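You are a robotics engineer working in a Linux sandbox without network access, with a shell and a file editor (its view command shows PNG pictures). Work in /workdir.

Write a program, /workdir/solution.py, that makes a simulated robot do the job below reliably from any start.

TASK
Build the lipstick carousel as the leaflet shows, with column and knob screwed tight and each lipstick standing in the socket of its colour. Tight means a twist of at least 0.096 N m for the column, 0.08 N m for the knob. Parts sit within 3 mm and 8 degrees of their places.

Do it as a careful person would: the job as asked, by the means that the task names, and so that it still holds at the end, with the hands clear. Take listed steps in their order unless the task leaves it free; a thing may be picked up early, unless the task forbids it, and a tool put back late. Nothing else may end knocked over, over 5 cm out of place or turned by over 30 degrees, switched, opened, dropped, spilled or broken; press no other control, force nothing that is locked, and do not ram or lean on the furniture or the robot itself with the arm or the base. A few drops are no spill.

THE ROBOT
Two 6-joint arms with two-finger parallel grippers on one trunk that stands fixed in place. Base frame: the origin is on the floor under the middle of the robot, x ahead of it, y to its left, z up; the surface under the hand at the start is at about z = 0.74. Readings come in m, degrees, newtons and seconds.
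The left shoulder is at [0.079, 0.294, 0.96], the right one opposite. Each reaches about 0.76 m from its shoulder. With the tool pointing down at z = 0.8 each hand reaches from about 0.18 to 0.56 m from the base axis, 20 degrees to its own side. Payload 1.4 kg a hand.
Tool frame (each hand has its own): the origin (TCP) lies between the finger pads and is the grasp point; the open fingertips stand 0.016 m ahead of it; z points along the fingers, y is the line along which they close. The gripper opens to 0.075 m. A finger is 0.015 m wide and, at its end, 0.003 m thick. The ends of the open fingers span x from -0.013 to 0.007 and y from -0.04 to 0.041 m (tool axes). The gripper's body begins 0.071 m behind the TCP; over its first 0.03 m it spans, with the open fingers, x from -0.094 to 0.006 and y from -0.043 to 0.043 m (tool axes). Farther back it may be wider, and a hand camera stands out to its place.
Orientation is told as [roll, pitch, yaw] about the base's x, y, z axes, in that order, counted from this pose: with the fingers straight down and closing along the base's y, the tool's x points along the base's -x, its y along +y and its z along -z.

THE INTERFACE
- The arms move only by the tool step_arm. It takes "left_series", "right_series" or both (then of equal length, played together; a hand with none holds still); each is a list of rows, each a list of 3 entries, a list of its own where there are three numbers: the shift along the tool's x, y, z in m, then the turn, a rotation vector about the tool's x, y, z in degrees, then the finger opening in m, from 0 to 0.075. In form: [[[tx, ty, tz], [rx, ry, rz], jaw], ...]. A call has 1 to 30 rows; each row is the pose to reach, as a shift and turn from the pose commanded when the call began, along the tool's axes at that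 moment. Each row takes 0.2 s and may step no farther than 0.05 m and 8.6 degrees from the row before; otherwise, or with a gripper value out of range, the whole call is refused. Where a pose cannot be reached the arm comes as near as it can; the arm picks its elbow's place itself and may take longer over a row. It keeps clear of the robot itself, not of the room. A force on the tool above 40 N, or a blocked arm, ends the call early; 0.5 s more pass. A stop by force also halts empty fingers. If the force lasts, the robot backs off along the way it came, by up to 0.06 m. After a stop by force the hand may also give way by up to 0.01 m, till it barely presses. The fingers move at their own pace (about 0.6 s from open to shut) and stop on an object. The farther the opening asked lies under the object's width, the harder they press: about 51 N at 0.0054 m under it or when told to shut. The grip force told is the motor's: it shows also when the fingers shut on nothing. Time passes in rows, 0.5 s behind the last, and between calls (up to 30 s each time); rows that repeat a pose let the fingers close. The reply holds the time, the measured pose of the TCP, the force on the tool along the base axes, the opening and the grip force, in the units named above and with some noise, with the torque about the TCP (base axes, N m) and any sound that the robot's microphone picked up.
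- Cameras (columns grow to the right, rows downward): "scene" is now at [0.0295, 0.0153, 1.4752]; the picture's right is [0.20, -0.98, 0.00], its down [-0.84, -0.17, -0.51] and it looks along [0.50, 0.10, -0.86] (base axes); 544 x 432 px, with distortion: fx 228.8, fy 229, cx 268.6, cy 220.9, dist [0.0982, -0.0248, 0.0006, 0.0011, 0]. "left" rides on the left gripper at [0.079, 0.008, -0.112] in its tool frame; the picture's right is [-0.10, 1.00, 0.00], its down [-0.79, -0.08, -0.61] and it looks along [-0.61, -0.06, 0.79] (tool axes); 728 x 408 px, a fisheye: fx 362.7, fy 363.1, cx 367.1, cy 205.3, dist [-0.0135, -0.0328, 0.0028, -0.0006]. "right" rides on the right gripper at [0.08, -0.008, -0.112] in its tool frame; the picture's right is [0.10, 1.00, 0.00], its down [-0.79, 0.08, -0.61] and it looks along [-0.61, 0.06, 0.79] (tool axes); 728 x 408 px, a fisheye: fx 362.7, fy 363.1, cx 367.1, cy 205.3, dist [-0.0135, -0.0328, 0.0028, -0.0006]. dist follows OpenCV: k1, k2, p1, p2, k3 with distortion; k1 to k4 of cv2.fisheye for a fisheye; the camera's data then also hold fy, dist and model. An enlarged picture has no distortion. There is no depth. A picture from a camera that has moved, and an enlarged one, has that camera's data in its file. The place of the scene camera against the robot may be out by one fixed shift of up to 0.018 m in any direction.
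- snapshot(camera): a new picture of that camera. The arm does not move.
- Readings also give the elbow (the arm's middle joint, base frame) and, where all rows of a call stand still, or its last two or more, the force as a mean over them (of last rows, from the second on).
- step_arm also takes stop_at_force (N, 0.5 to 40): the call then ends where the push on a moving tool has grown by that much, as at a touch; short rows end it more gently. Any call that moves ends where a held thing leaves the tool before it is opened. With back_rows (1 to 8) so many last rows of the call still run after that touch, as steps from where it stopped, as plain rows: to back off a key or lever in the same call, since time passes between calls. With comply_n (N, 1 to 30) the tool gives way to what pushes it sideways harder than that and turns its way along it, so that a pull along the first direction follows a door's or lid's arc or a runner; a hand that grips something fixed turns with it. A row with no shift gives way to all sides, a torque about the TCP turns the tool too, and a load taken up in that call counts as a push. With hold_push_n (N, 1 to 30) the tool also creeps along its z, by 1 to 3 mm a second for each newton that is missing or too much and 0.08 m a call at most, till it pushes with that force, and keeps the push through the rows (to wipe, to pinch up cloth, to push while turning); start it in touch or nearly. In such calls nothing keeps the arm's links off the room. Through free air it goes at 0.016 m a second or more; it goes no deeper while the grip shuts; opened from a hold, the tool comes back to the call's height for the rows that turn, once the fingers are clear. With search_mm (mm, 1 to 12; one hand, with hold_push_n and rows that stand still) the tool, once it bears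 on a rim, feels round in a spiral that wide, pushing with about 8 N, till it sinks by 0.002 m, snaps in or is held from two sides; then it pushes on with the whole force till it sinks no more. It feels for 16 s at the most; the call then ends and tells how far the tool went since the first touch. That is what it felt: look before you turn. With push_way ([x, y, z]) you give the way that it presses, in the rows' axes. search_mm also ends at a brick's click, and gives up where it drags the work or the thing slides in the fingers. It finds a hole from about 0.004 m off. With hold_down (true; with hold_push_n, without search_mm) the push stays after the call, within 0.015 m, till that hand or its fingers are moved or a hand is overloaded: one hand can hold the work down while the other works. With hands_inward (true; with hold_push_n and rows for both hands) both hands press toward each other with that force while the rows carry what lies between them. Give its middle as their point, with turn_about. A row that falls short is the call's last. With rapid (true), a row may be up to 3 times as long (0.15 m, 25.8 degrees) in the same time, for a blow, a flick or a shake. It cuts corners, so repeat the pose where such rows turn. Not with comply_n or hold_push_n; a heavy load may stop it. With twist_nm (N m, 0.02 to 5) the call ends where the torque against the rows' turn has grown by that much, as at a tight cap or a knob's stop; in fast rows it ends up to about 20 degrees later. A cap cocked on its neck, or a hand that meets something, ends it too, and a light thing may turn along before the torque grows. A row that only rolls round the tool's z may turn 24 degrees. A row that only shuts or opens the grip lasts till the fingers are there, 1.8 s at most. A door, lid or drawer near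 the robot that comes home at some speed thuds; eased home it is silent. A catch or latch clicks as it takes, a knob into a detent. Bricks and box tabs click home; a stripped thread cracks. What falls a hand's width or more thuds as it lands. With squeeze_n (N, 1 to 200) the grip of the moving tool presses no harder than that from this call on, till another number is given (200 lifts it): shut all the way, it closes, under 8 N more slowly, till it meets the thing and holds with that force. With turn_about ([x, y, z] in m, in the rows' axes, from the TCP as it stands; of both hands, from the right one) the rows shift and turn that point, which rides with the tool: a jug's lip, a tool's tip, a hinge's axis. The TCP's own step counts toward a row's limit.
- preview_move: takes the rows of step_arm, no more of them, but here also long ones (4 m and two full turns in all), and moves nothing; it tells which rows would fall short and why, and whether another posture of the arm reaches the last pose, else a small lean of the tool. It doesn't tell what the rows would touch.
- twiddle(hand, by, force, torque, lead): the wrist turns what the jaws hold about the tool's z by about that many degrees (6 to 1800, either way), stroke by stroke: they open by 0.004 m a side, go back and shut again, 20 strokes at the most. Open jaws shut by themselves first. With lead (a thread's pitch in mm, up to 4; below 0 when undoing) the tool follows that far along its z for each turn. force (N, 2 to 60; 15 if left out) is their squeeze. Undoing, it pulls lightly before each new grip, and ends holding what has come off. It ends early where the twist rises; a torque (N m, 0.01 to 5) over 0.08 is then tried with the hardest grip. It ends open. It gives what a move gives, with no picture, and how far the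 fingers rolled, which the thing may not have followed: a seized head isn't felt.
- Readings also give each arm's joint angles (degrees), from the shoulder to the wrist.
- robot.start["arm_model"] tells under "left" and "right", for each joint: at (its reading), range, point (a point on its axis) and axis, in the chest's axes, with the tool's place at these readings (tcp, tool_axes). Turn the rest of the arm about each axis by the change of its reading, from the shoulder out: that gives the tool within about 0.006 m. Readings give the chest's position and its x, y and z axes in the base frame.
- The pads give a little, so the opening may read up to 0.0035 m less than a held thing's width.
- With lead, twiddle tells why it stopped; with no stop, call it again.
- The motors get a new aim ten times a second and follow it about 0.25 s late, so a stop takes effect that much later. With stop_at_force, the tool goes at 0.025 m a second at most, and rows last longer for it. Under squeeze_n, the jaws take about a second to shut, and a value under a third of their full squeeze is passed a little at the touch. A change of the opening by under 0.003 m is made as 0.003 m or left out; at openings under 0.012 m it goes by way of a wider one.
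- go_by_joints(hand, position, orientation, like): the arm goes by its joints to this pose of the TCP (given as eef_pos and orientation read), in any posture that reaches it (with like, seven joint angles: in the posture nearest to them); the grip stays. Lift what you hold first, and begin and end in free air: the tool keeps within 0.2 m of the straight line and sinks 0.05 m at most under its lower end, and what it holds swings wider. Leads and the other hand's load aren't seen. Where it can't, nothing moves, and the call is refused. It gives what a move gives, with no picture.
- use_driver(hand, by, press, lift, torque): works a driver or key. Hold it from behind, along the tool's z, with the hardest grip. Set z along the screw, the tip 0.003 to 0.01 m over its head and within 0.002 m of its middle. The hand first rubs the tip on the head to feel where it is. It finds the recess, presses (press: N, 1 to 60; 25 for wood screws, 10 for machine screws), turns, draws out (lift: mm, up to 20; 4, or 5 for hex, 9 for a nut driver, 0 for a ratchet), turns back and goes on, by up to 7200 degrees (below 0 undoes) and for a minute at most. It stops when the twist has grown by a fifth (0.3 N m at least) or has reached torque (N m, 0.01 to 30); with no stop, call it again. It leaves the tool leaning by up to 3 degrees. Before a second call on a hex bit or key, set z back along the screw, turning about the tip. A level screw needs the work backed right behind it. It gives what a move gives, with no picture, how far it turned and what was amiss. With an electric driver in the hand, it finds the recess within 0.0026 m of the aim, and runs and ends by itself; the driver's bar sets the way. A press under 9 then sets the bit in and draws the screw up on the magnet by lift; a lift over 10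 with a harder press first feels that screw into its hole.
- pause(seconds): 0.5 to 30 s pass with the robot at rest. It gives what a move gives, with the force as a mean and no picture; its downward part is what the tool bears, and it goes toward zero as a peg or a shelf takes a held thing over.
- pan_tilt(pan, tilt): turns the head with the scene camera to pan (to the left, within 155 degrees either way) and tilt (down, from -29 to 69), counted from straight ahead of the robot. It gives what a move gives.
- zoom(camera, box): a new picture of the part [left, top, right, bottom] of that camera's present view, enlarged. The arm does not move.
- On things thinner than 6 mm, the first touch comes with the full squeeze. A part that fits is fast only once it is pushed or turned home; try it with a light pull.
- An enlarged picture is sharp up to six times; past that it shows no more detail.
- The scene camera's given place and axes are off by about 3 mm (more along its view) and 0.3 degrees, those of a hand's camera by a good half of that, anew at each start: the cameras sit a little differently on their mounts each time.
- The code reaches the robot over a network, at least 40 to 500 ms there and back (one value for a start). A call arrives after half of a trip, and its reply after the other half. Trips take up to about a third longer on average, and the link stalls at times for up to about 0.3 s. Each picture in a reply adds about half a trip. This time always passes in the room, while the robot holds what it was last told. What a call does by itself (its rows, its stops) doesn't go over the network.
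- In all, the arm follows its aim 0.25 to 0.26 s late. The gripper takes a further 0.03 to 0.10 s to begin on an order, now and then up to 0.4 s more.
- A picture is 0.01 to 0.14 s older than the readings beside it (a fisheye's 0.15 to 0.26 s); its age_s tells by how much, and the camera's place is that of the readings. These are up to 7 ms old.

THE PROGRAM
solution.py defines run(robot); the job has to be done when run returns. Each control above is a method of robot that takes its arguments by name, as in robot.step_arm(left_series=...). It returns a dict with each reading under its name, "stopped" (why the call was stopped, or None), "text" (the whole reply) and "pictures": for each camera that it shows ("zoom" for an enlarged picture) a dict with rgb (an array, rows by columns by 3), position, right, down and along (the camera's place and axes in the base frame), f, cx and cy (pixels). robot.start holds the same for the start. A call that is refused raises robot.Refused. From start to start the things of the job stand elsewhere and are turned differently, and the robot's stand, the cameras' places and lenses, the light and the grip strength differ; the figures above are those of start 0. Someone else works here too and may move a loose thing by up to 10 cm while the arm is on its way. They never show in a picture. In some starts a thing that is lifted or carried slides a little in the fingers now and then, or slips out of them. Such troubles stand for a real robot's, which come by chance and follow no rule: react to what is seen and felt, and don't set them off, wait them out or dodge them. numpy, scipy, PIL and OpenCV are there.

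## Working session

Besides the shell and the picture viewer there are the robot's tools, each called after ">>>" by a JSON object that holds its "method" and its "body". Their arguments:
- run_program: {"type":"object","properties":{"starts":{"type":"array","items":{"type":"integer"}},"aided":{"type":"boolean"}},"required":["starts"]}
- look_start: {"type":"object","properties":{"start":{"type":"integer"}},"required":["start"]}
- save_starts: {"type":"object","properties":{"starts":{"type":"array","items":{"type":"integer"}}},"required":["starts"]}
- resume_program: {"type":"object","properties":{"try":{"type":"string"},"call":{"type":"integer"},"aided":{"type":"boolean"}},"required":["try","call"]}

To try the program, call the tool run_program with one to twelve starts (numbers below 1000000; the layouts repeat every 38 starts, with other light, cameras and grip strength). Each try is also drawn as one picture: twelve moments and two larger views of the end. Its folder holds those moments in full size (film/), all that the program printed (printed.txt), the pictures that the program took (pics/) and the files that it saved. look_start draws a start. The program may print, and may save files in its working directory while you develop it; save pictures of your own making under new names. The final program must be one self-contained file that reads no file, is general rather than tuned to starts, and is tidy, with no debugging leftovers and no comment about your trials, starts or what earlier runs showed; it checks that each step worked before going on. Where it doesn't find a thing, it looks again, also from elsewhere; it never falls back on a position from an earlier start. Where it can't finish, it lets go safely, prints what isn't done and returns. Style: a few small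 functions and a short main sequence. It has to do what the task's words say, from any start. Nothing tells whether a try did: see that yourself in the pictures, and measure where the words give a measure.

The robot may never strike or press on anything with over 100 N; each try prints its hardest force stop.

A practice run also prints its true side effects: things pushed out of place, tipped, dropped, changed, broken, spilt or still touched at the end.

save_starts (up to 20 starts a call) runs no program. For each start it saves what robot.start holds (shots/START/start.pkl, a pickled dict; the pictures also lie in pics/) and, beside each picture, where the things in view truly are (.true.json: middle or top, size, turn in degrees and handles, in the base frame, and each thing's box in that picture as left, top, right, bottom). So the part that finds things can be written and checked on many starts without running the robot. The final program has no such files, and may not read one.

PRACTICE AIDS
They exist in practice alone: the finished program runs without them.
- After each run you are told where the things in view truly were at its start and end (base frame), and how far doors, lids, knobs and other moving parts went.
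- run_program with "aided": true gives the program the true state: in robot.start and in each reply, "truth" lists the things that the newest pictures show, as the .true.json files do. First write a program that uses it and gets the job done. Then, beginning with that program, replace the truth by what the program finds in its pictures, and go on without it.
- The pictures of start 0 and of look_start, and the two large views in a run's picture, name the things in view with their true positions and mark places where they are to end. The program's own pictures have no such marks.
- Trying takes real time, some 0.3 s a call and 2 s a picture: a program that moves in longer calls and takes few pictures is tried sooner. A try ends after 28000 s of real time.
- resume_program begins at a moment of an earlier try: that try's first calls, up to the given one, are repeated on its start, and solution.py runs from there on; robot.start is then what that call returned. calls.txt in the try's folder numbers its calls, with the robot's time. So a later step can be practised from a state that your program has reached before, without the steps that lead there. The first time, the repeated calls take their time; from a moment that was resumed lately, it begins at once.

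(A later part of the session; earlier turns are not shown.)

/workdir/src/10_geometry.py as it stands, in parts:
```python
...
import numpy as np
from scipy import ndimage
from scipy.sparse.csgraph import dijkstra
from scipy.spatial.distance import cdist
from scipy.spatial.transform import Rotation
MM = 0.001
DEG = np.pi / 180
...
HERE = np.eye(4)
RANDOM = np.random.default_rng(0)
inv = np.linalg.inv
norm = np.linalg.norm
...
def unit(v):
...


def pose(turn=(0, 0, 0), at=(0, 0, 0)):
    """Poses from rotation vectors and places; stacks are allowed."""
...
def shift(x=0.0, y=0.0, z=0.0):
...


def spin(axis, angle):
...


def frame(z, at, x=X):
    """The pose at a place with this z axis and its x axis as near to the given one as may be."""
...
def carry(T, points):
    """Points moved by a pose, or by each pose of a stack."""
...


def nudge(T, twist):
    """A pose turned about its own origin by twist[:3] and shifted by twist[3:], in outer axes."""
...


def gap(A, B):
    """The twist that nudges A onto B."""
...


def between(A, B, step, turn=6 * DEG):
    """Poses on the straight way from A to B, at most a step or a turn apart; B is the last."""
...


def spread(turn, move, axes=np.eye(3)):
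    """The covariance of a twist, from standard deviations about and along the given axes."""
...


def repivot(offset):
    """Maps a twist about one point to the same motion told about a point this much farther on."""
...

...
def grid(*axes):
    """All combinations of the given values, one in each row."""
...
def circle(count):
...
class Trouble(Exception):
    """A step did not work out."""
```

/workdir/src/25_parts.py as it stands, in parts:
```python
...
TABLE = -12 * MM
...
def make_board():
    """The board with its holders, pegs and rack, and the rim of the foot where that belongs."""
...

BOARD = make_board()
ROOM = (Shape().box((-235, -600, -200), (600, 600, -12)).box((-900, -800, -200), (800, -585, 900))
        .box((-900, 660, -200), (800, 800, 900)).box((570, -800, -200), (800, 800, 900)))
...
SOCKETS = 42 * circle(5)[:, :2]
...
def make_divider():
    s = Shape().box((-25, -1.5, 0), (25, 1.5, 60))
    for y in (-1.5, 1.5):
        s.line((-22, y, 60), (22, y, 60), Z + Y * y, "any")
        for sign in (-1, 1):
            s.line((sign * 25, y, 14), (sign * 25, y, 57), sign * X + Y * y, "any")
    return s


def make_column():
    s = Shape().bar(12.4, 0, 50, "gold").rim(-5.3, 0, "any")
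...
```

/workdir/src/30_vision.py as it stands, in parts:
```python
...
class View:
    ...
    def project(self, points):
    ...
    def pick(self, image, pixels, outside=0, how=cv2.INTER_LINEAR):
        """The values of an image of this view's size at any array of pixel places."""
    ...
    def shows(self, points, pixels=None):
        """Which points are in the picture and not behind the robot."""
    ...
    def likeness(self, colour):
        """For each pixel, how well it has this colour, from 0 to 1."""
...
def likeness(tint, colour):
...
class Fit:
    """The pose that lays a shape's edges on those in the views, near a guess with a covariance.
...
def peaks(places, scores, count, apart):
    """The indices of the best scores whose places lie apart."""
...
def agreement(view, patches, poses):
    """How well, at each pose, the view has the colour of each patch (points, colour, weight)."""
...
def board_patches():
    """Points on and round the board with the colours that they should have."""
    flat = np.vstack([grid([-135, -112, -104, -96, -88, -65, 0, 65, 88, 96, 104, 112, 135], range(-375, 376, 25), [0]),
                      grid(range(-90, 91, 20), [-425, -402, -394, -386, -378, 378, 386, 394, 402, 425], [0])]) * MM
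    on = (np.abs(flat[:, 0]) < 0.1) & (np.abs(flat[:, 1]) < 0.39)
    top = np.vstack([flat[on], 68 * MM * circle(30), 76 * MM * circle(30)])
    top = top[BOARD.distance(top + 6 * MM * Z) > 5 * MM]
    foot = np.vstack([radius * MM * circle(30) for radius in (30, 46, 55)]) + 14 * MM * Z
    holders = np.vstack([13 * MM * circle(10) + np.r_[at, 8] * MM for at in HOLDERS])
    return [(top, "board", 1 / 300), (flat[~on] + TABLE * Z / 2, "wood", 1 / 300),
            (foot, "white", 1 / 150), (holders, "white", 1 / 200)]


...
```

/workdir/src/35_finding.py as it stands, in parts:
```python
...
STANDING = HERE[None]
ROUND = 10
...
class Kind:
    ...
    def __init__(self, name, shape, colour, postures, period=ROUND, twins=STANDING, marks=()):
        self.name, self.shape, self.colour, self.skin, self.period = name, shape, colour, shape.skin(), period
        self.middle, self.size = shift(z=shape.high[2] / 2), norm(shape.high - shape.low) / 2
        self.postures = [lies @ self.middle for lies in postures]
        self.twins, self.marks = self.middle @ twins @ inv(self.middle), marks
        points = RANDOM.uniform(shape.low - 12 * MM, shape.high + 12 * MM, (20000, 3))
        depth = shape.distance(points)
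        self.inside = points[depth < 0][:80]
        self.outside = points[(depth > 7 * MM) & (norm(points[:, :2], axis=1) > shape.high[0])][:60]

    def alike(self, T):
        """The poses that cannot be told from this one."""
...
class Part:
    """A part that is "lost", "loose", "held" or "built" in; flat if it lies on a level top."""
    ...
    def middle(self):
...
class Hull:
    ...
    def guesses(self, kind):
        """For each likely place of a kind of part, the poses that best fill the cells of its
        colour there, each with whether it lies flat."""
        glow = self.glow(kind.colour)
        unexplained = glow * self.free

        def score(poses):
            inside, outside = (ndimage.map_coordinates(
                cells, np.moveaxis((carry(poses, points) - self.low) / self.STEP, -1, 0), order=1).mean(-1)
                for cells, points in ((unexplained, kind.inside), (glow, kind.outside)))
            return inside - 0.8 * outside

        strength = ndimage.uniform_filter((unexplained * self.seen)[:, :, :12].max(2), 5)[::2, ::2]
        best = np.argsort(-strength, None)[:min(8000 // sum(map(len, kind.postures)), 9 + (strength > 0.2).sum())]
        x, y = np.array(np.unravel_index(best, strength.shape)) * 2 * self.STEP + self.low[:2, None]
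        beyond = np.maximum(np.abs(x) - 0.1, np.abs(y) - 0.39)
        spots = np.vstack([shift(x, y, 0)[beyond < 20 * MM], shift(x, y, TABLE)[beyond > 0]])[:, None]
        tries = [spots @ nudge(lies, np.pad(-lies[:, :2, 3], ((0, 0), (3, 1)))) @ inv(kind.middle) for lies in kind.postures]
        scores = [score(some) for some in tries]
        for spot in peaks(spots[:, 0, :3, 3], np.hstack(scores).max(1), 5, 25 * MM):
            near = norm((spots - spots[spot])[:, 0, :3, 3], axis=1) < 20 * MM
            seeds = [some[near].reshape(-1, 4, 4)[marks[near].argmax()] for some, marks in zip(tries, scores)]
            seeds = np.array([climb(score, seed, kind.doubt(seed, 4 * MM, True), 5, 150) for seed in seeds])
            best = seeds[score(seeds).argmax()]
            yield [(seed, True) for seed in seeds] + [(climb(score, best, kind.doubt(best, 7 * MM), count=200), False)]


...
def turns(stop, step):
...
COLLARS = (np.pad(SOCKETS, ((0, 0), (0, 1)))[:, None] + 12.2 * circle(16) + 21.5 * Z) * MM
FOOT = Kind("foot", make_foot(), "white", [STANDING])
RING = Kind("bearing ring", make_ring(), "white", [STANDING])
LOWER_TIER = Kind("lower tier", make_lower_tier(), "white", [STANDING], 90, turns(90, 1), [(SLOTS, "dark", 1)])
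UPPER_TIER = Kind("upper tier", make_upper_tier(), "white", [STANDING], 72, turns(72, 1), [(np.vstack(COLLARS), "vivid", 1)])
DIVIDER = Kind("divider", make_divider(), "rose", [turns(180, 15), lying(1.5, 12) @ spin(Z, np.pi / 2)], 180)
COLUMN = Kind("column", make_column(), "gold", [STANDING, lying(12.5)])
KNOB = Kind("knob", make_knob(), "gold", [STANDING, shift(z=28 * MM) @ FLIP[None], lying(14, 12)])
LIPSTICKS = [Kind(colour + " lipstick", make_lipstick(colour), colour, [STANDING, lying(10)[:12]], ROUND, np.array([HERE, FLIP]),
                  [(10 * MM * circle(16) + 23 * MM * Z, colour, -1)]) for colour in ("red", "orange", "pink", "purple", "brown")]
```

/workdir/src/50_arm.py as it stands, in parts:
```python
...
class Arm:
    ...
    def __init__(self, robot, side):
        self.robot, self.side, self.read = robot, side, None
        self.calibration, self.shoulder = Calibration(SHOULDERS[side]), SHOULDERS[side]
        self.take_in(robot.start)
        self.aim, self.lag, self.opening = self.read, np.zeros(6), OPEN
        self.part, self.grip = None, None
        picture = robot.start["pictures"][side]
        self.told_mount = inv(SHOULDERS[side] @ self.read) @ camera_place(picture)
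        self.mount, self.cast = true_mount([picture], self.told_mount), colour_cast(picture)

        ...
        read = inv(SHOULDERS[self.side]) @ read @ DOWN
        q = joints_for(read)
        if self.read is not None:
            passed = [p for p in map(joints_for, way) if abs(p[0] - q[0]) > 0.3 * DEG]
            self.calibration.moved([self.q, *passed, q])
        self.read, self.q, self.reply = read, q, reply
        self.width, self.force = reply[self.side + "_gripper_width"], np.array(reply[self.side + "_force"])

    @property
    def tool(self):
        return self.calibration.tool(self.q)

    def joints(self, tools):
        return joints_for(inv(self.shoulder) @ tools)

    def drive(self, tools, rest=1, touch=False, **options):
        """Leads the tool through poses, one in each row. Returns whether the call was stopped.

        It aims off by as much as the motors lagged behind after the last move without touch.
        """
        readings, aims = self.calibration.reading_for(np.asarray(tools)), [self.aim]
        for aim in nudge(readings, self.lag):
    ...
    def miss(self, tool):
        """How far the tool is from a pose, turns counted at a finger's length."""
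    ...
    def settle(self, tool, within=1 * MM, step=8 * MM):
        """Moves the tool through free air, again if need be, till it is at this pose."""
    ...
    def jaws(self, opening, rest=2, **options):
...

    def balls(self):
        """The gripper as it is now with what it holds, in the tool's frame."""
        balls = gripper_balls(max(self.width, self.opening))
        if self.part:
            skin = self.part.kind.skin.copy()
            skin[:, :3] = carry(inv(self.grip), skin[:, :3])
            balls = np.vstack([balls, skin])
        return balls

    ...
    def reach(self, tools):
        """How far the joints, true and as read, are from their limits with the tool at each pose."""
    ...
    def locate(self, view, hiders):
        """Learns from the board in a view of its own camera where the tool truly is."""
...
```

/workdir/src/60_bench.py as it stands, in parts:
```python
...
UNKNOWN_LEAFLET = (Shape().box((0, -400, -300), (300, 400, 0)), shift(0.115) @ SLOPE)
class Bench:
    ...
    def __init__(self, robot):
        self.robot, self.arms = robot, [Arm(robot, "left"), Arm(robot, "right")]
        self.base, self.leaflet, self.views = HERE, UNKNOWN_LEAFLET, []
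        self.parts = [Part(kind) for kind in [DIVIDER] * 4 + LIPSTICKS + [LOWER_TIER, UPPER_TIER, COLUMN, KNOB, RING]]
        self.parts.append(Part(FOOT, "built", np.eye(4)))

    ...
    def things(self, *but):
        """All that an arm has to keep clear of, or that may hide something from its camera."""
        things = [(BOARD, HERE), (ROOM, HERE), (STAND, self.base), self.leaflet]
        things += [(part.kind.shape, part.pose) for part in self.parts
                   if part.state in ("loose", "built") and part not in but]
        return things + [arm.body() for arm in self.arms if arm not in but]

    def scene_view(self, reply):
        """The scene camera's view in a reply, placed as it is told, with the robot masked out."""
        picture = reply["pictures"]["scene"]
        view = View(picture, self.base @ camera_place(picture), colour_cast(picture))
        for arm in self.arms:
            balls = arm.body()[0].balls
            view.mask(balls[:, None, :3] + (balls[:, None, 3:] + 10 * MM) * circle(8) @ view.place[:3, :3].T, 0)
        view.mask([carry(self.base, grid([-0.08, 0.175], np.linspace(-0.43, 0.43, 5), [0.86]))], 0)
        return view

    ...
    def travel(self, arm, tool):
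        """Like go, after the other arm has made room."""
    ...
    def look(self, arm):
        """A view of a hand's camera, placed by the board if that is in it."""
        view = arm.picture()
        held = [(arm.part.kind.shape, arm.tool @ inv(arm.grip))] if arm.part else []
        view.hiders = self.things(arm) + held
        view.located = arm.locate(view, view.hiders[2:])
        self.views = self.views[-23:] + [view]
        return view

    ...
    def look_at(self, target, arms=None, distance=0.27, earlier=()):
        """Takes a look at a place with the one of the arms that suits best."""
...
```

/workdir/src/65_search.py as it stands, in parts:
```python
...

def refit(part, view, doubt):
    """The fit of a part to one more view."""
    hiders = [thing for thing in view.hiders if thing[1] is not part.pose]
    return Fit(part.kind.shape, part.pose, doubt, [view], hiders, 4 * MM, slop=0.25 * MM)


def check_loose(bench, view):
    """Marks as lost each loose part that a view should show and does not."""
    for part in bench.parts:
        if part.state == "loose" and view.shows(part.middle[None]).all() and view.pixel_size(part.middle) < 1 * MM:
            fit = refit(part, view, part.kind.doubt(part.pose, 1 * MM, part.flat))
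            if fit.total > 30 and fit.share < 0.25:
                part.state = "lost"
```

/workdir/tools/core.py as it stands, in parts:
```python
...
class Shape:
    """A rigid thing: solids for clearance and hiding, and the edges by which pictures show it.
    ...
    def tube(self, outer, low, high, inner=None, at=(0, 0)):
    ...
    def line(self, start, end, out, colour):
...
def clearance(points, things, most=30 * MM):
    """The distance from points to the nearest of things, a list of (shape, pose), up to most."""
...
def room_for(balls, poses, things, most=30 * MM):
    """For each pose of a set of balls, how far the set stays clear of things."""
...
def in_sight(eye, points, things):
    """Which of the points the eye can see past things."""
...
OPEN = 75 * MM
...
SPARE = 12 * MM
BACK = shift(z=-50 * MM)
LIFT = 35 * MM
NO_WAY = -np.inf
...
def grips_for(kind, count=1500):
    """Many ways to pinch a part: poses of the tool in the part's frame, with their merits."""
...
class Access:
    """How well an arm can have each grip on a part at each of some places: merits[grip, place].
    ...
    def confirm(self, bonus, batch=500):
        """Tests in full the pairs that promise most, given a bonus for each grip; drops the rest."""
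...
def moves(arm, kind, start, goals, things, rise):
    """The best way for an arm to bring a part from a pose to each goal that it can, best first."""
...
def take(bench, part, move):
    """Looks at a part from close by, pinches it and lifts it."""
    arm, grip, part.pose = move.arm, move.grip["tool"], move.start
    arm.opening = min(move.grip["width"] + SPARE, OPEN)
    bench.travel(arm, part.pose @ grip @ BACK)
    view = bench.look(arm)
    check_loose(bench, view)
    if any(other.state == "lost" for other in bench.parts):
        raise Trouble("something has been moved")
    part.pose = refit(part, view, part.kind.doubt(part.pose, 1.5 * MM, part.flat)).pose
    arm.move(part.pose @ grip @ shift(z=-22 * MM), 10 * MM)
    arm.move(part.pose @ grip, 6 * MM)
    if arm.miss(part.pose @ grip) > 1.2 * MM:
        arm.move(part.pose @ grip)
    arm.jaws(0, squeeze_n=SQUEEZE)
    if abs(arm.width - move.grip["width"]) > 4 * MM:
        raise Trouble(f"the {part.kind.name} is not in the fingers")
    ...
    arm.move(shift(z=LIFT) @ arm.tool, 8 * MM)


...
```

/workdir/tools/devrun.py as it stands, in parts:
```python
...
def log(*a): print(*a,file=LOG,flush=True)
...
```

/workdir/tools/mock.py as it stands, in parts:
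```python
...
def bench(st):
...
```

View /workdir/view/a.png

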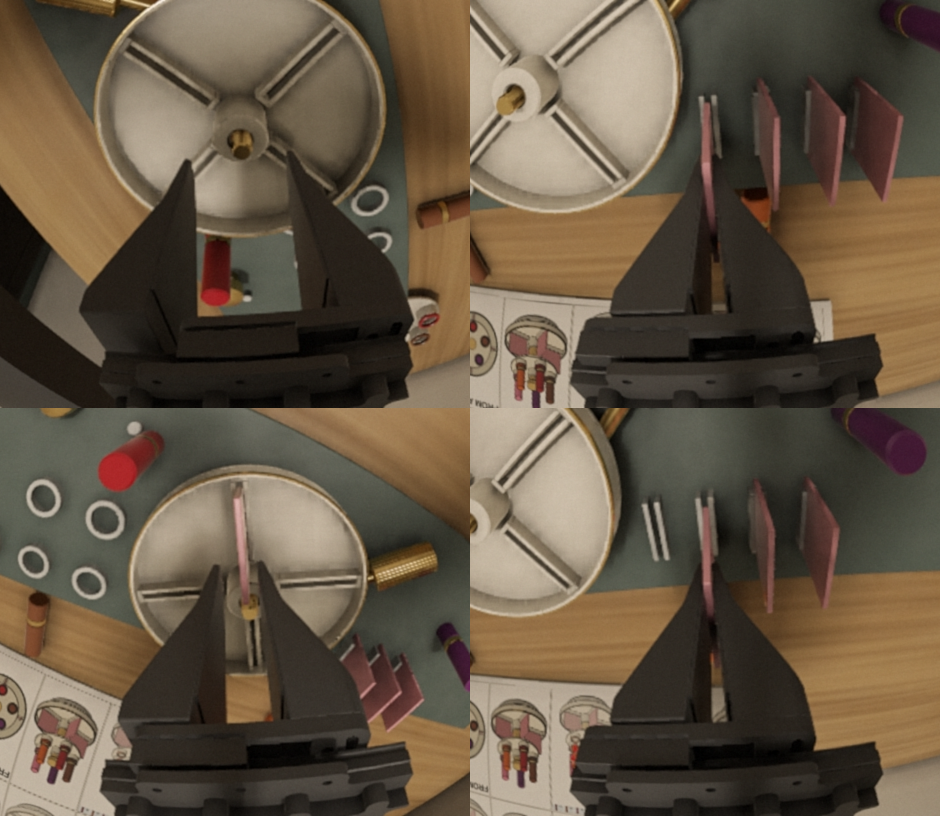

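```bash
cd /workdir && export PYTHONPATH=$PYTHONPATH:/workdir/tools OMP_NUM_THREADS=1 && python - <<'E'
def sub(p,a,b,n=1):
    s=open(p).read(); assert a in s,(p,a); open(p,'w').write(s.replace(a,b) if n==0 else s.replace(a,b,n))
sub('src/10_geometry.py','from scipy import ndimage\n','from scipy import ndimage\nfrom scipy.optimize import linear_sum_assignment\n')
sub('src/25_parts.py','''            s.line((sign * 25, y, 14), (sign * 25, y, 57), sign * X + Y * y, "any")
    return s
''','''            s.line((sign * 25, y, 14), (sign * 25, y, 57), sign * X + Y * y, "any")
    for x, z in grid([-25, 25], [0, 60]):
        s.line((x, -1, z), (x, 1, z), unit(np.array([x, 0, z - 30])), "rose")
    return s
''')
# centred postures
sub('src/35_finding.py','''        self.postures = [lies @ self.middle for lies in postures]
''','''        self.postures = [pose(at=carry(lies, self.middle[:3, 3]) * [-1, -1, 0]) @ lies for lies in postures]
''')
sub('src/35_finding.py','''        tries = [spots @ nudge(lies, np.pad(-lies[:, :2, 3], ((0, 0), (3, 1)))) @ inv(kind.middle) for lies in kind.postures]
''','''        tries = [spots @ lies for lies in kind.postures]
''')
sub('src/35_finding.py','''        beyond = np.maximum(np.abs(x) - 0.1, np.abs(y) - 0.39)
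''','''        beyond = beyond_board(x, y)
''')
sub('src/25_parts.py','''BOARD = make_board()
''','''def beyond_board(x, y):
    return np.maximum(np.abs(x) - 0.1, np.abs(y) - 0.39)


BOARD = make_board()
''')
sub('src/30_vision.py','''    on = (np.abs(flat[:, 0]) < 0.1) & (np.abs(flat[:, 1]) < 0.39)
''','''    on = beyond_board(*flat.T[:2]) < 0
''')
sub('src/60_bench.py','''        held = [(arm.part.kind.shape, arm.tool @ inv(arm.grip))] if arm.part else []
        view.hiders = self.things(arm) + held
        view.located = arm.locate(view, view.hiders[2:])
''','''        view.arm, view.located = arm, arm.locate(view, self.hiders(arm)[2:])
''')
sub('src/60_bench.py','''    def scene_view(self, reply):''','''    def hiders(self, arm, *but):
        """The things that may hide something from an arm's camera, with what it holds."""
        return self.things(arm, *but) + ([(arm.part.kind.shape, arm.held)] if arm.part else [])

    def scene_view(self, reply):''')
sub('src/60_bench.py','"""All that an arm has to keep clear of, or that may hide something from its camera."""','"""All that an arm has to keep clear of."""')
sub('src/50_arm.py','''    def joints(self, tools):''','''    @property
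    def held(self):
        """The pose of the part in the fingers."""
        return self.tool @ inv(self.grip)

    def joints(self, tools):''')
sub('src/65_search.py','''def refit(part, view, doubt):
    """The fit of a part to one more view."""
    hiders = [thing for thing in view.hiders if thing[1] is not part.pose]
    return Fit(part.kind.shape, part.pose, doubt, [view], hiders, 4 * MM, slop=0.25 * MM)
''','''def refit(bench, part, view, doubt, start=None, reach=4 * MM):
    """The fit of a part to the latest view."""
    return Fit(part.kind.shape, part.pose, doubt, [view], bench.hiders(view.arm, part), reach, start, 0.25 * MM)
''')
sub('src/65_search.py','fit = refit(part, view, part.kind.doubt','fit = refit(bench, part, view, part.kind.doubt')
E
cat >> src/65_search.py <<'E'


def follow_carousel(bench, view):
    """Corrects the built parts by a view: the foot may slide, and the tiers may turn."""
    built = [part for part in bench.parts if part.state == "built"]
    plate = max((part for part in built if part.kind in (FOOT, LOWER_TIER, UPPER_TIER)), key=lambda part: part.middle[2])
    fit = refit(bench, plate, view, spread([0.05 * DEG, 0.05 * DEG, 2 * DEG], [1.5 * MM, 1.5 * MM, 0.1 * MM]))
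    if fit.share < 0.6:
        twins = fit.pose @ spin(Z, -plate.kind.period / 2 * DEG) @ plate.kind.twins
        start = twins[np.argmax(agreement(view, plate.kind.marks, twins))]
        wide = spread([0.05 * DEG, 0.05 * DEG, 30 * DEG], [8 * MM, 8 * MM, 0.1 * MM])
        fit = max(fit, refit(bench, plate, view, wide, start, 10 * MM), key=lambda fit: fit.count)
    if fit.share < 0.35 or fit.count < 30:
        return False
    change = frame(Z, [*fit.pose[:2, 3], plate.pose[2, 3]], fit.pose[:3, 0]) @ inv(plate.pose)
    level, slide = plate.pose[2, 3], pose(at=(change @ plate.pose - plate.pose)[:3, 3])
    for part in built:
        part.pose = (change if part.pose[2, 3] >= level else slide) @ part.pose
    return True


def read_collars(bench):
    """Finds out from the colours of the collars which socket each lipstick belongs in."""
    tier, views, match = bench.part(UPPER_TIER), [], np.zeros((5, 5))
    for _ in range(5):
        view = bench.look_at(tier.middle, None, 0.2, views)
        views.append(view)
        if follow_carousel(bench, view):
            for socket, collar in enumerate(carry(tier.pose, COLLARS.reshape(-1, 3)).reshape(COLLARS.shape)):
                shown = view.shows(collar) & in_sight(view.place[:3, 3], collar + 1 * MM * Z, bench.hiders(view.arm, tier))
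                for column, kind in enumerate(LIPSTICKS):
                    match[socket, column] += view.pick(view.likeness(kind.colour), view.project(collar))[shown].sum() / len(collar)
        sockets = linear_sum_assignment(-np.log(match.T + 0.01))[1]
        plain = (match.argmax(1)[sockets] == range(5)) & (match[sockets, range(5)] > 0.3)
        if len(views) > 1 and plain.sum() >= 4:
            bench.sockets = dict(zip(LIPSTICKS, SOCKETS[sockets] * MM))
            return
    raise Trouble("the colours of the collars are not plain")
E
cat > src/68_planning.py <<'E'
# ---------------------------------------------------------------- planning a part's way

class Seat:
    """Where a part may be put: poses told from the part that bears it, and how deep it goes in."""

    def __init__(self, base, places, depth=0.0):
        self.base, self.depth, self.rise = base, depth, max(depth + 12 * MM, 30 * MM)
        self.own_places = places.reshape(-1, 4, 4)

    @property
    def places(self):
        return self.base.pose @ self.own_places

    def nearest(self, T):
        return self.places[norm(gap(self.places, T) * np.repeat([0.03, 1], 3), axis=1).argmin()]


GROUND = Part(None, "built", HERE)
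CAROUSEL = (Shape().tube(78, 0, 90).tube(58, 0, 183), HERE)
# On the post, in millimetres: the height at which a part comes to rest, and how far it sinks to it.
ON_POST = {RING: (16, 50), LOWER_TIER: (24, 42), COLUMN: (60, 6), UPPER_TIER: (106, 36), KNOB: (136, 6)}
DETOUR = 2.0


def free_slots(bench, base, slots, depth):
    """Those of the slots for a divider that are empty, as a seat."""
    dividers = [(DIVIDER.shape, part.pose) for part in bench.parts if part.kind is DIVIDER and part.state in ("loose", "built")]
    free = clearance(carry(base.pose @ slots, 30 * MM * Z), dividers) > 10 * MM
    return Seat(base, slots[free][:, None] @ turns(360, 180), depth)


def seat_for(bench, kind):
    """A part's seat in the carousel. Till the collars are read, a lipstick's is only near its true one."""
    if kind is DIVIDER:
        return free_slots(bench, bench.part(LOWER_TIER), turns(360, 90) @ shift(45 * MM, 0, 5 * MM), 10 * MM)
    if kind in bench.sockets:
        return Seat(bench.part(UPPER_TIER), shift(*bench.sockets[kind], 5 * MM) @ turns(360, ROUND), 17 * MM)
    height, depth = ON_POST.get(kind, (111, 17))
    return Seat(bench.part(FOOT), shift(z=height * MM) @ turns(360, ROUND), depth * MM)


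def stations(bench, part):
    """Poses in which a part can be set down safely, on free spots well within reach."""
    kind, things = part.kind, bench.things(part, *bench.arms) + [CAROUSEL]
    x, y = grid(np.arange(-0.18, 0.1, 0.015), np.arange(-0.42, 0.43, 0.015)).T
    spots = np.column_stack([x, y, np.where(beyond_board(x, y) > 0, TABLE, 0)])[np.abs(beyond_board(x, y)) > kind.size]
    disc = np.vstack([(kind.size + 6 * MM) * share * circle(20) for share in (0.3, 0.65, 1)]) + 4 * MM * Z
    spots = spots[clearance(spots[:, None] + disc, things).min(1) > 3.5 * MM]
    room = clearance(spots + 25 * MM * Z, things[2:], kind.size + 60 * MM) + RANDOM.uniform(0, 10 * MM, len(spots))
    chosen = [spots[peaks(spots, room - 0.5 * np.abs(norm((spots - arm.shoulder[:3, 3])[:, :2], axis=1) - 0.34), 4, 0.07)]
              for arm in bench.arms]
    rests = np.concatenate([turns(360, 30) @ kind.postures[-1][0], STANDING[:kind.period == ROUND]])
    return (pose(at=np.unique(np.vstack(chosen), axis=0))[:, None] @ rests).reshape(-1, 4, 4)


def best_move(bench, part, seat):
    """The best way for one of the arms to take a part straight to a seat, or None."""
    things = bench.things(part, *bench.arms)
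    found = [move for arm in bench.arms for move in moves(arm, part.kind, part.pose, seat.places, things, seat.rise)[:1]]
    return max(found, key=lambda move: move.merit, default=None)


def best_detour(bench, part, seat):
    """The first move of the best way to a seat by way of stations, with the whole way's merit."""
    kind, things, stops = part.kind, bench.things(part, *bench.arms), stations(bench, part)
    grips, edges = RANDOM.permutation(grips_for(kind))[:300], NO_WAY
    for arm in bench.arms:
        accesses = [Access(arm, grips, kind.alike(T), things + [CAROUSEL], LIFT) for T in stops]
        for ends in ((kind.alike(part.pose), things, LIFT), (seat.places, things, seat.rise)):
            accesses.append(Access(arm, grips, *ends))
            accesses[-1].confirm(grips["merit"], 4000)
        merits = np.array([access.merits.max(1) for access in accesses]) + grips["merit"] / 2
        edges = np.maximum(edges, (merits[:, None] + merits).max(2))
    first, edges[-2] = edges[-2, :-2].copy(), NO_WAY
    rest = -dijkstra(DETOUR - edges.T, indices=len(stops) + 1)[:-2]
    found = []
    for stop in np.argsort(-first - rest)[:8]:
        move = first[stop] + rest[stop] > NO_WAY and len(found) < 3 and best_move(bench, part, Seat(GROUND, kind.alike(stops[stop])))
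        if move:
            found.append(move._replace(merit=move.merit + rest[stop]))
    return max(found, key=lambda move: move.merit, default=None)


def in_the_way(bench, part):
    """Whether the finished carousel would touch a part, or hinder the hands from taking it."""
    kind, things = part.kind, bench.things(part, *bench.arms) + [CAROUSEL]
    room = room_for(kind.skin, part.pose, [CAROUSEL], 0.1)
    if not 8 * MM < room < 0.09:
        return room < 0.09
    for arm in bench.arms:
        access = Access(arm, grips_for(kind), kind.alike(part.pose), things, LIFT)
        access.confirm(access.grips["merit"])
        if (access.merits.max(1) + access.grips["merit"]).max() > -2:
            return False
    return True


def longest_run(good):
    """The indices of the longest unbroken run of good places round a circle."""
    order = np.roll(np.arange(len(good)), -np.argmin(good))
    return max(np.split(order, np.flatnonzero(~good[order])), key=len)[1:]


def best_stroke(bench, part):
    """The arm and the grip that can turn a part farthest clockwise, and the part's poses on the way."""
    grips, places, options = grips_for(part.kind), part.pose @ turns(-360, -7.5), []
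    grips = grips[(grips["width"] > 22 * MM) & (grips["tool"][:, 2, 2] < -np.cos(35 * DEG))]
    grips = RANDOM.permutation(grips)[:150]
    for arm in bench.arms:
        access = Access(arm, grips, places, bench.things(part, *bench.arms), 0)
        access.confirm(grips["merit"], access.merits.size)
        for grip, merits in zip(grips, access.merits):
            run = longest_run(merits > -2.5)
            if len(run) > 8:
                options.append((3 * np.log(len(run)) + grip["merit"] + merits[run].mean(), arm, grip, places[run]))
    if not options:
        raise Trouble(f"no hand can turn the {part.kind.name}")
    return max(options, key=lambda option: option[0])[1:]
E
cat > src/70_handling.py <<'E'
# ---------------------------------------------------------------- taking, putting and screwing

SQUEEZE = 40


def pinch(arm, width, squeeze):
    arm.jaws(0, squeeze_n=squeeze)
    if not arm.holds(width):
        raise Trouble("the fingers did not find the part")


def take(bench, part, move):
    """Looks at a part from close by, pinches it and lifts it."""
    arm, grip, part.pose = move.arm, move.grip["tool"], move.start
    arm.opening = min(move.grip["width"] + SPARE, OPEN)
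    bench.travel(arm, part.pose @ grip @ BACK)
    view = bench.look(arm)
    fit = refit(bench, part, view, part.kind.doubt(part.pose, 1.5 * MM, part.flat))
    part.state = "lost"
    if fit.total > 20 and fit.share < 0.45:
        raise Trouble(f"the {part.kind.name} is not where it was")
    part.pose = fit.pose
    arm.move(part.pose @ grip @ shift(z=-22 * MM), 10 * MM)
    arm.move(part.pose @ grip, 6 * MM)
    if arm.miss(part.pose @ grip) > 1.2 * MM:
        arm.move(part.pose @ grip)
    pinch(arm, move.grip["width"], SQUEEZE)
    arm.part, arm.grip, arm.span, part.state = part, inv(part.pose) @ arm.tool, move.grip["width"], "held"
    arm.move(shift(z=LIFT) @ arm.tool, 8 * MM)


def see_grip(arm, view):
    """Corrects the grip by a view of the held part, which may have turned and slid in the fingers."""
    tool, held, shape = arm.tool, arm.held, arm.part.kind.shape
    to_part = repivot((held - tool)[:3, 3])

    def doubt(turn, move):
        return to_part @ spread([0.7 * DEG, turn, 0.7 * DEG], [move, 0.5 * MM, move], tool[:3, :3]) @ to_part.T

    fit = Fit(shape, held, doubt(3 * DEG, 1 * MM), [view], (), 4 * MM)
    if fit.share < 0.6:
        wide = doubt(12 * DEG, 5 * MM)
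        starts = nudge(held, RANDOM.multivariate_normal(np.zeros(6), wide, 30))
        other = max((Fit(shape, held, wide, [view], (), 5 * MM, start) for start in starts), key=lambda fit: fit.merit)
        fit = other if other.share > fit.share + 0.2 and other.merit > fit.merit else fit
    arm.grip = inv(fit.pose) @ tool
    return fit


def stir_in(arm, goal, depth, stir):
    """Lowers the held part over the mouth of its seat, stirring till it slips in."""
    arm.settle(shift(z=depth + 3 * MM) @ goal @ arm.grip)
    row = np.arange(-int(9 * stir / MM), 1)
    sway = stir * np.sin(2 * np.pi * row / [[5], [7]])
    arm.drive(shift(*sway, np.linspace(depth + 1.5 * MM, depth - 6 * MM, len(row))) @ goal @ arm.grip, touch=True)
    return (arm.held - goal)[2, 3] < depth - 2.5 * MM


def tip_in(arm, goal, depth, stir):
    """Sets one corner of the held divider into its slot, draws it to the slot's end and rights it."""
    def tipped(end, inward, sunk, angle, aside=0.0):
        corner = shift(end * (25 - inward) * MM, aside, depth - sunk * MM)
        return goal @ corner @ spin(Y, end * angle * DEG) @ shift(-end * 25 * MM) @ arm.grip

    ends = np.array([-1, 1])
    end = ends[arm.reach(tipped(ends, 4, 0, 10)).argmax()]
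    arm.settle(tipped(end, 4, -3, 10))
    row = np.arange(-15, 1)
    arm.drive(tipped(end, 4, np.linspace(-1, 6, 16), 10, stir * np.sin(2 * np.pi * row / 6)), touch=True)
    if arm.miss(tipped(end, 4, 6, 10)) > 3.5 * MM:
        return False
    inward, angle = np.interp(row, [-15, -12, -4, 0], [4, -2.5, -2.5, 0]), np.interp(row, [-12, -2], [10, 0])
    arm.drive(tipped(end, inward, 6, angle, 0.8 * MM * np.sin(2 * np.pi * row / 4)), touch=True)
    return True


def let_go(arm):
    """Opens the fingers a little and draws the hand back along them."""
    arm.jaws(arm.span + SPARE)
    arm.part = None
    arm.move(arm.tool @ BACK, 10 * MM)


def put(bench, arm, seat, goal):
    """Brings the held part into a seat and lets go of it."""
    part = arm.part
    enter = tip_in if part.kind is DIVIDER else stir_in
    bench.travel(arm, shift(z=seat.rise) @ goal @ arm.grip)
    for stir in np.array([2, 2, 3, 3, 4]) * MM:
        view = bench.look(arm)
        follow_carousel(bench, view)
        see_grip(arm, view)
        goal = seat.nearest(goal)
        if not seat.depth or enter(arm, goal, seat.depth, stir):
            break
        arm.move(shift(z=seat.rise) @ goal @ arm.grip, 6 * MM)
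    else:
        raise Trouble(f"the {part.kind.name} does not go in")
    arm.move(goal @ arm.grip, 5 * MM, touch=True)
    part.state, part.pose, part.flat = "loose", goal, not seat.depth
    let_go(arm)


def screw(bench, part):
    """Turns a part down its thread with a light grip, then slowly and firmly till it is tight."""
    arm, grip, places = best_stroke(bench, part)
    arm.span, arm.opening = grip["width"], grip["width"] + SPARE
    bench.travel(arm, places[0] @ grip["tool"] @ BACK)
    places = inv(part.pose) @ places
    follow_carousel(bench, bench.look(arm))
    way = part.pose @ places @ grip["tool"]
    arm.settle(way[0])

    def stroke(tools, squeeze, press, twist):
        pinch(arm, arm.span, squeeze)
        stopped = arm.drive(shift(z=-np.minimum(np.arange(1, len(tools) + 1) * 1.5 * MM, press)) @ tools, touch=True, twist_nm=twist)
        arm.jaws(arm.span + SPARE)
        arm.drive(way[np.argmin([arm.miss(tool) for tool in way])::-1])
        return stopped

    for _ in range(int(np.ceil(3.4 * 48 / (len(way) - 1)))):
        if stroke(way, 15, 2 * MM, 0.07):
            break
    slow = np.concatenate([between(a, b, 1, 1.6 * DEG) for a, b in zip(way[:5], way[1:])])
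    tight = any(stroke(slow, squeeze, 4 * MM, 0.16) for squeeze in (35, 35, 45, 45, 45, 45))
    let_go(arm)
    if not tight:
        raise Trouble(f"the {part.kind.name} does not get tight")
E
python - <<'E'
def sub(p,a,b,n=1):
    s=open(p).read(); assert a in s,(p,a); open(p,'w').write(s.replace(a,b) if n==0 else s.replace(a,b,n))
sub('/workdir/src/50_arm.py','''    def balls(self):''','''    def holds(self, width):
        """Whether the shut fingers have something of this width between them."""
        return -min(3.5 * MM, 0.7 * width) < self.width - width < 3 * MM

    def balls(self):''')
sub('/workdir/src/50_arm.py','self.part, self.grip = None, None','self.part, self.grip, self.span = None, None, OPEN')
sub('/workdir/src/60_bench.py','self.base, self.leaflet, self.views = HERE, UNKNOWN_LEAFLET, []','self.base, self.leaflet, self.views, self.sockets = HERE, UNKNOWN_LEAFLET, [], {}')
E
grep -n "stopped" runs/0*/log.txt | head
```

```text
runs/017_start16/log.txt:5:  feel 17.7 {'stopped': None, 'clock': 179.0, "left joints allow a turn about the tool's z of": [200.0, -40.0], 'the left tool went since the first touch': [0.0, -0.0003, -0.0001]} [-0.2  1.5  0.1  0.3 -3.9 49.5] [1.5 0.7 7.8]
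runs/017_start16/log.txt:8:   stopped 77 stopped in row 2 (left hand): it sank and bears again, or is held from two sides; the commanded pose is now the measured one
runs/017_start16/log.txt:9:  feel 15.5 {'stopped': 'stopped in row 2 (left hand): it sank and bears again, or is held from two sides; the commanded pose is now the measured one', 'clock': 198.4, "left joints allow a turn about the tool's z of": [200.0, -40.0], 'the left tool went since the first touch': [-0.0046, 0.0013, -0.0496], 'stopped in row 2 (left hand)': 'it sank and bears again, or is held from two sides; the commanded pose is now the measured one'} [-2.2  0.3  0.2 -0.9  0.7  1. ] [ 2.6 -0.1  2.5]
runs/017_start16/log.txt:12:  feel 21.3 {'stopped': None, 'clock': 224.8, "left joints allow a turn about the tool's z of": [200.0, -40.0], 'the left tool went since the first touch': [-0.0003, -0.0001, -0.0008]} [-1.2  0.7 -0.3 -0.2  2.1 -1.2] [-2.4 -0.1  5.6]
runs/017_start16/log.txt:19:   stopped 119 stopped in row 2 (left hand): it sank and bears again, or is held from two sides; the commanded pose is now the measured one
runs/017_start16/log.txt:20:  feel 6.2 {'stopped': 'stopped in row 2 (left hand): it sank and bears again, or is held from two sides; the commanded pose is now the measured one', 'clock': 290.2, "left joints allow a turn about the tool's z of": [40.0, -200.0], 'the left tool went since the first touch': [-0.0002, -0.0001, -0.0392], 'stopped in row 2 (left hand)': 'it sank and bears again, or is held from two sides; the commanded pose is now the measured one'} [-0.  -0.2 -0.3 -0.1 -0.9  1.1] [ 0.2 -1.4  2.4]
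runs/017_start16/log.txt:23:  feel 20.4 {'stopped': None, 'clock': 315.4, "left joints allow a turn about the tool's z of": [40.0, -200.0], 'the left tool went since the first touch': [-0.0004, 0.0001, 0.0001]} [ 2.   3.1 -1.3  0.4 -2.7 -0.4] [-1.9  0.3  5.2]
runs/017_start16/log.txt:32:  feel 17.1 {'stopped': None, 'clock': 385.6, "left joints allow a turn about the tool's z of": [20.0, -210.0], 'the left tool went since the first touch': [-0.0002, 0.0002, -0.0002]} [ 0.6  1.4 -0.2  2.3 -2.  11.4] [ 2.8 -1.7  7.1]
runs/017_start16/log.txt:35:  feel 17.3 {'stopped': None, 'clock': 406.8, "left joints allow a turn about the tool's z of": [20.0, -220.0], 'the left tool went since the first touch': [-0.0003, 0.0002, -0.0001]} [-0.1  0.3 -0.6  2.  -2.3 11. ] [0.2 0.5 6.1]
runs/020_start16/log.txt:11:0 stop False ang 141 pos [-0.22  0.4  52.01] tq [ 0.01 -0.05  0.04] [-0.03, -0.02, 0.05] f [ 0.4 -0.3  0.5] [-3.3  0.9  0.1] w 0.0244 8.2 {'stopped': None, 'clock': 308.0, "left joints allow a turn about the tool's z of": [10.0, -230.0]}
```

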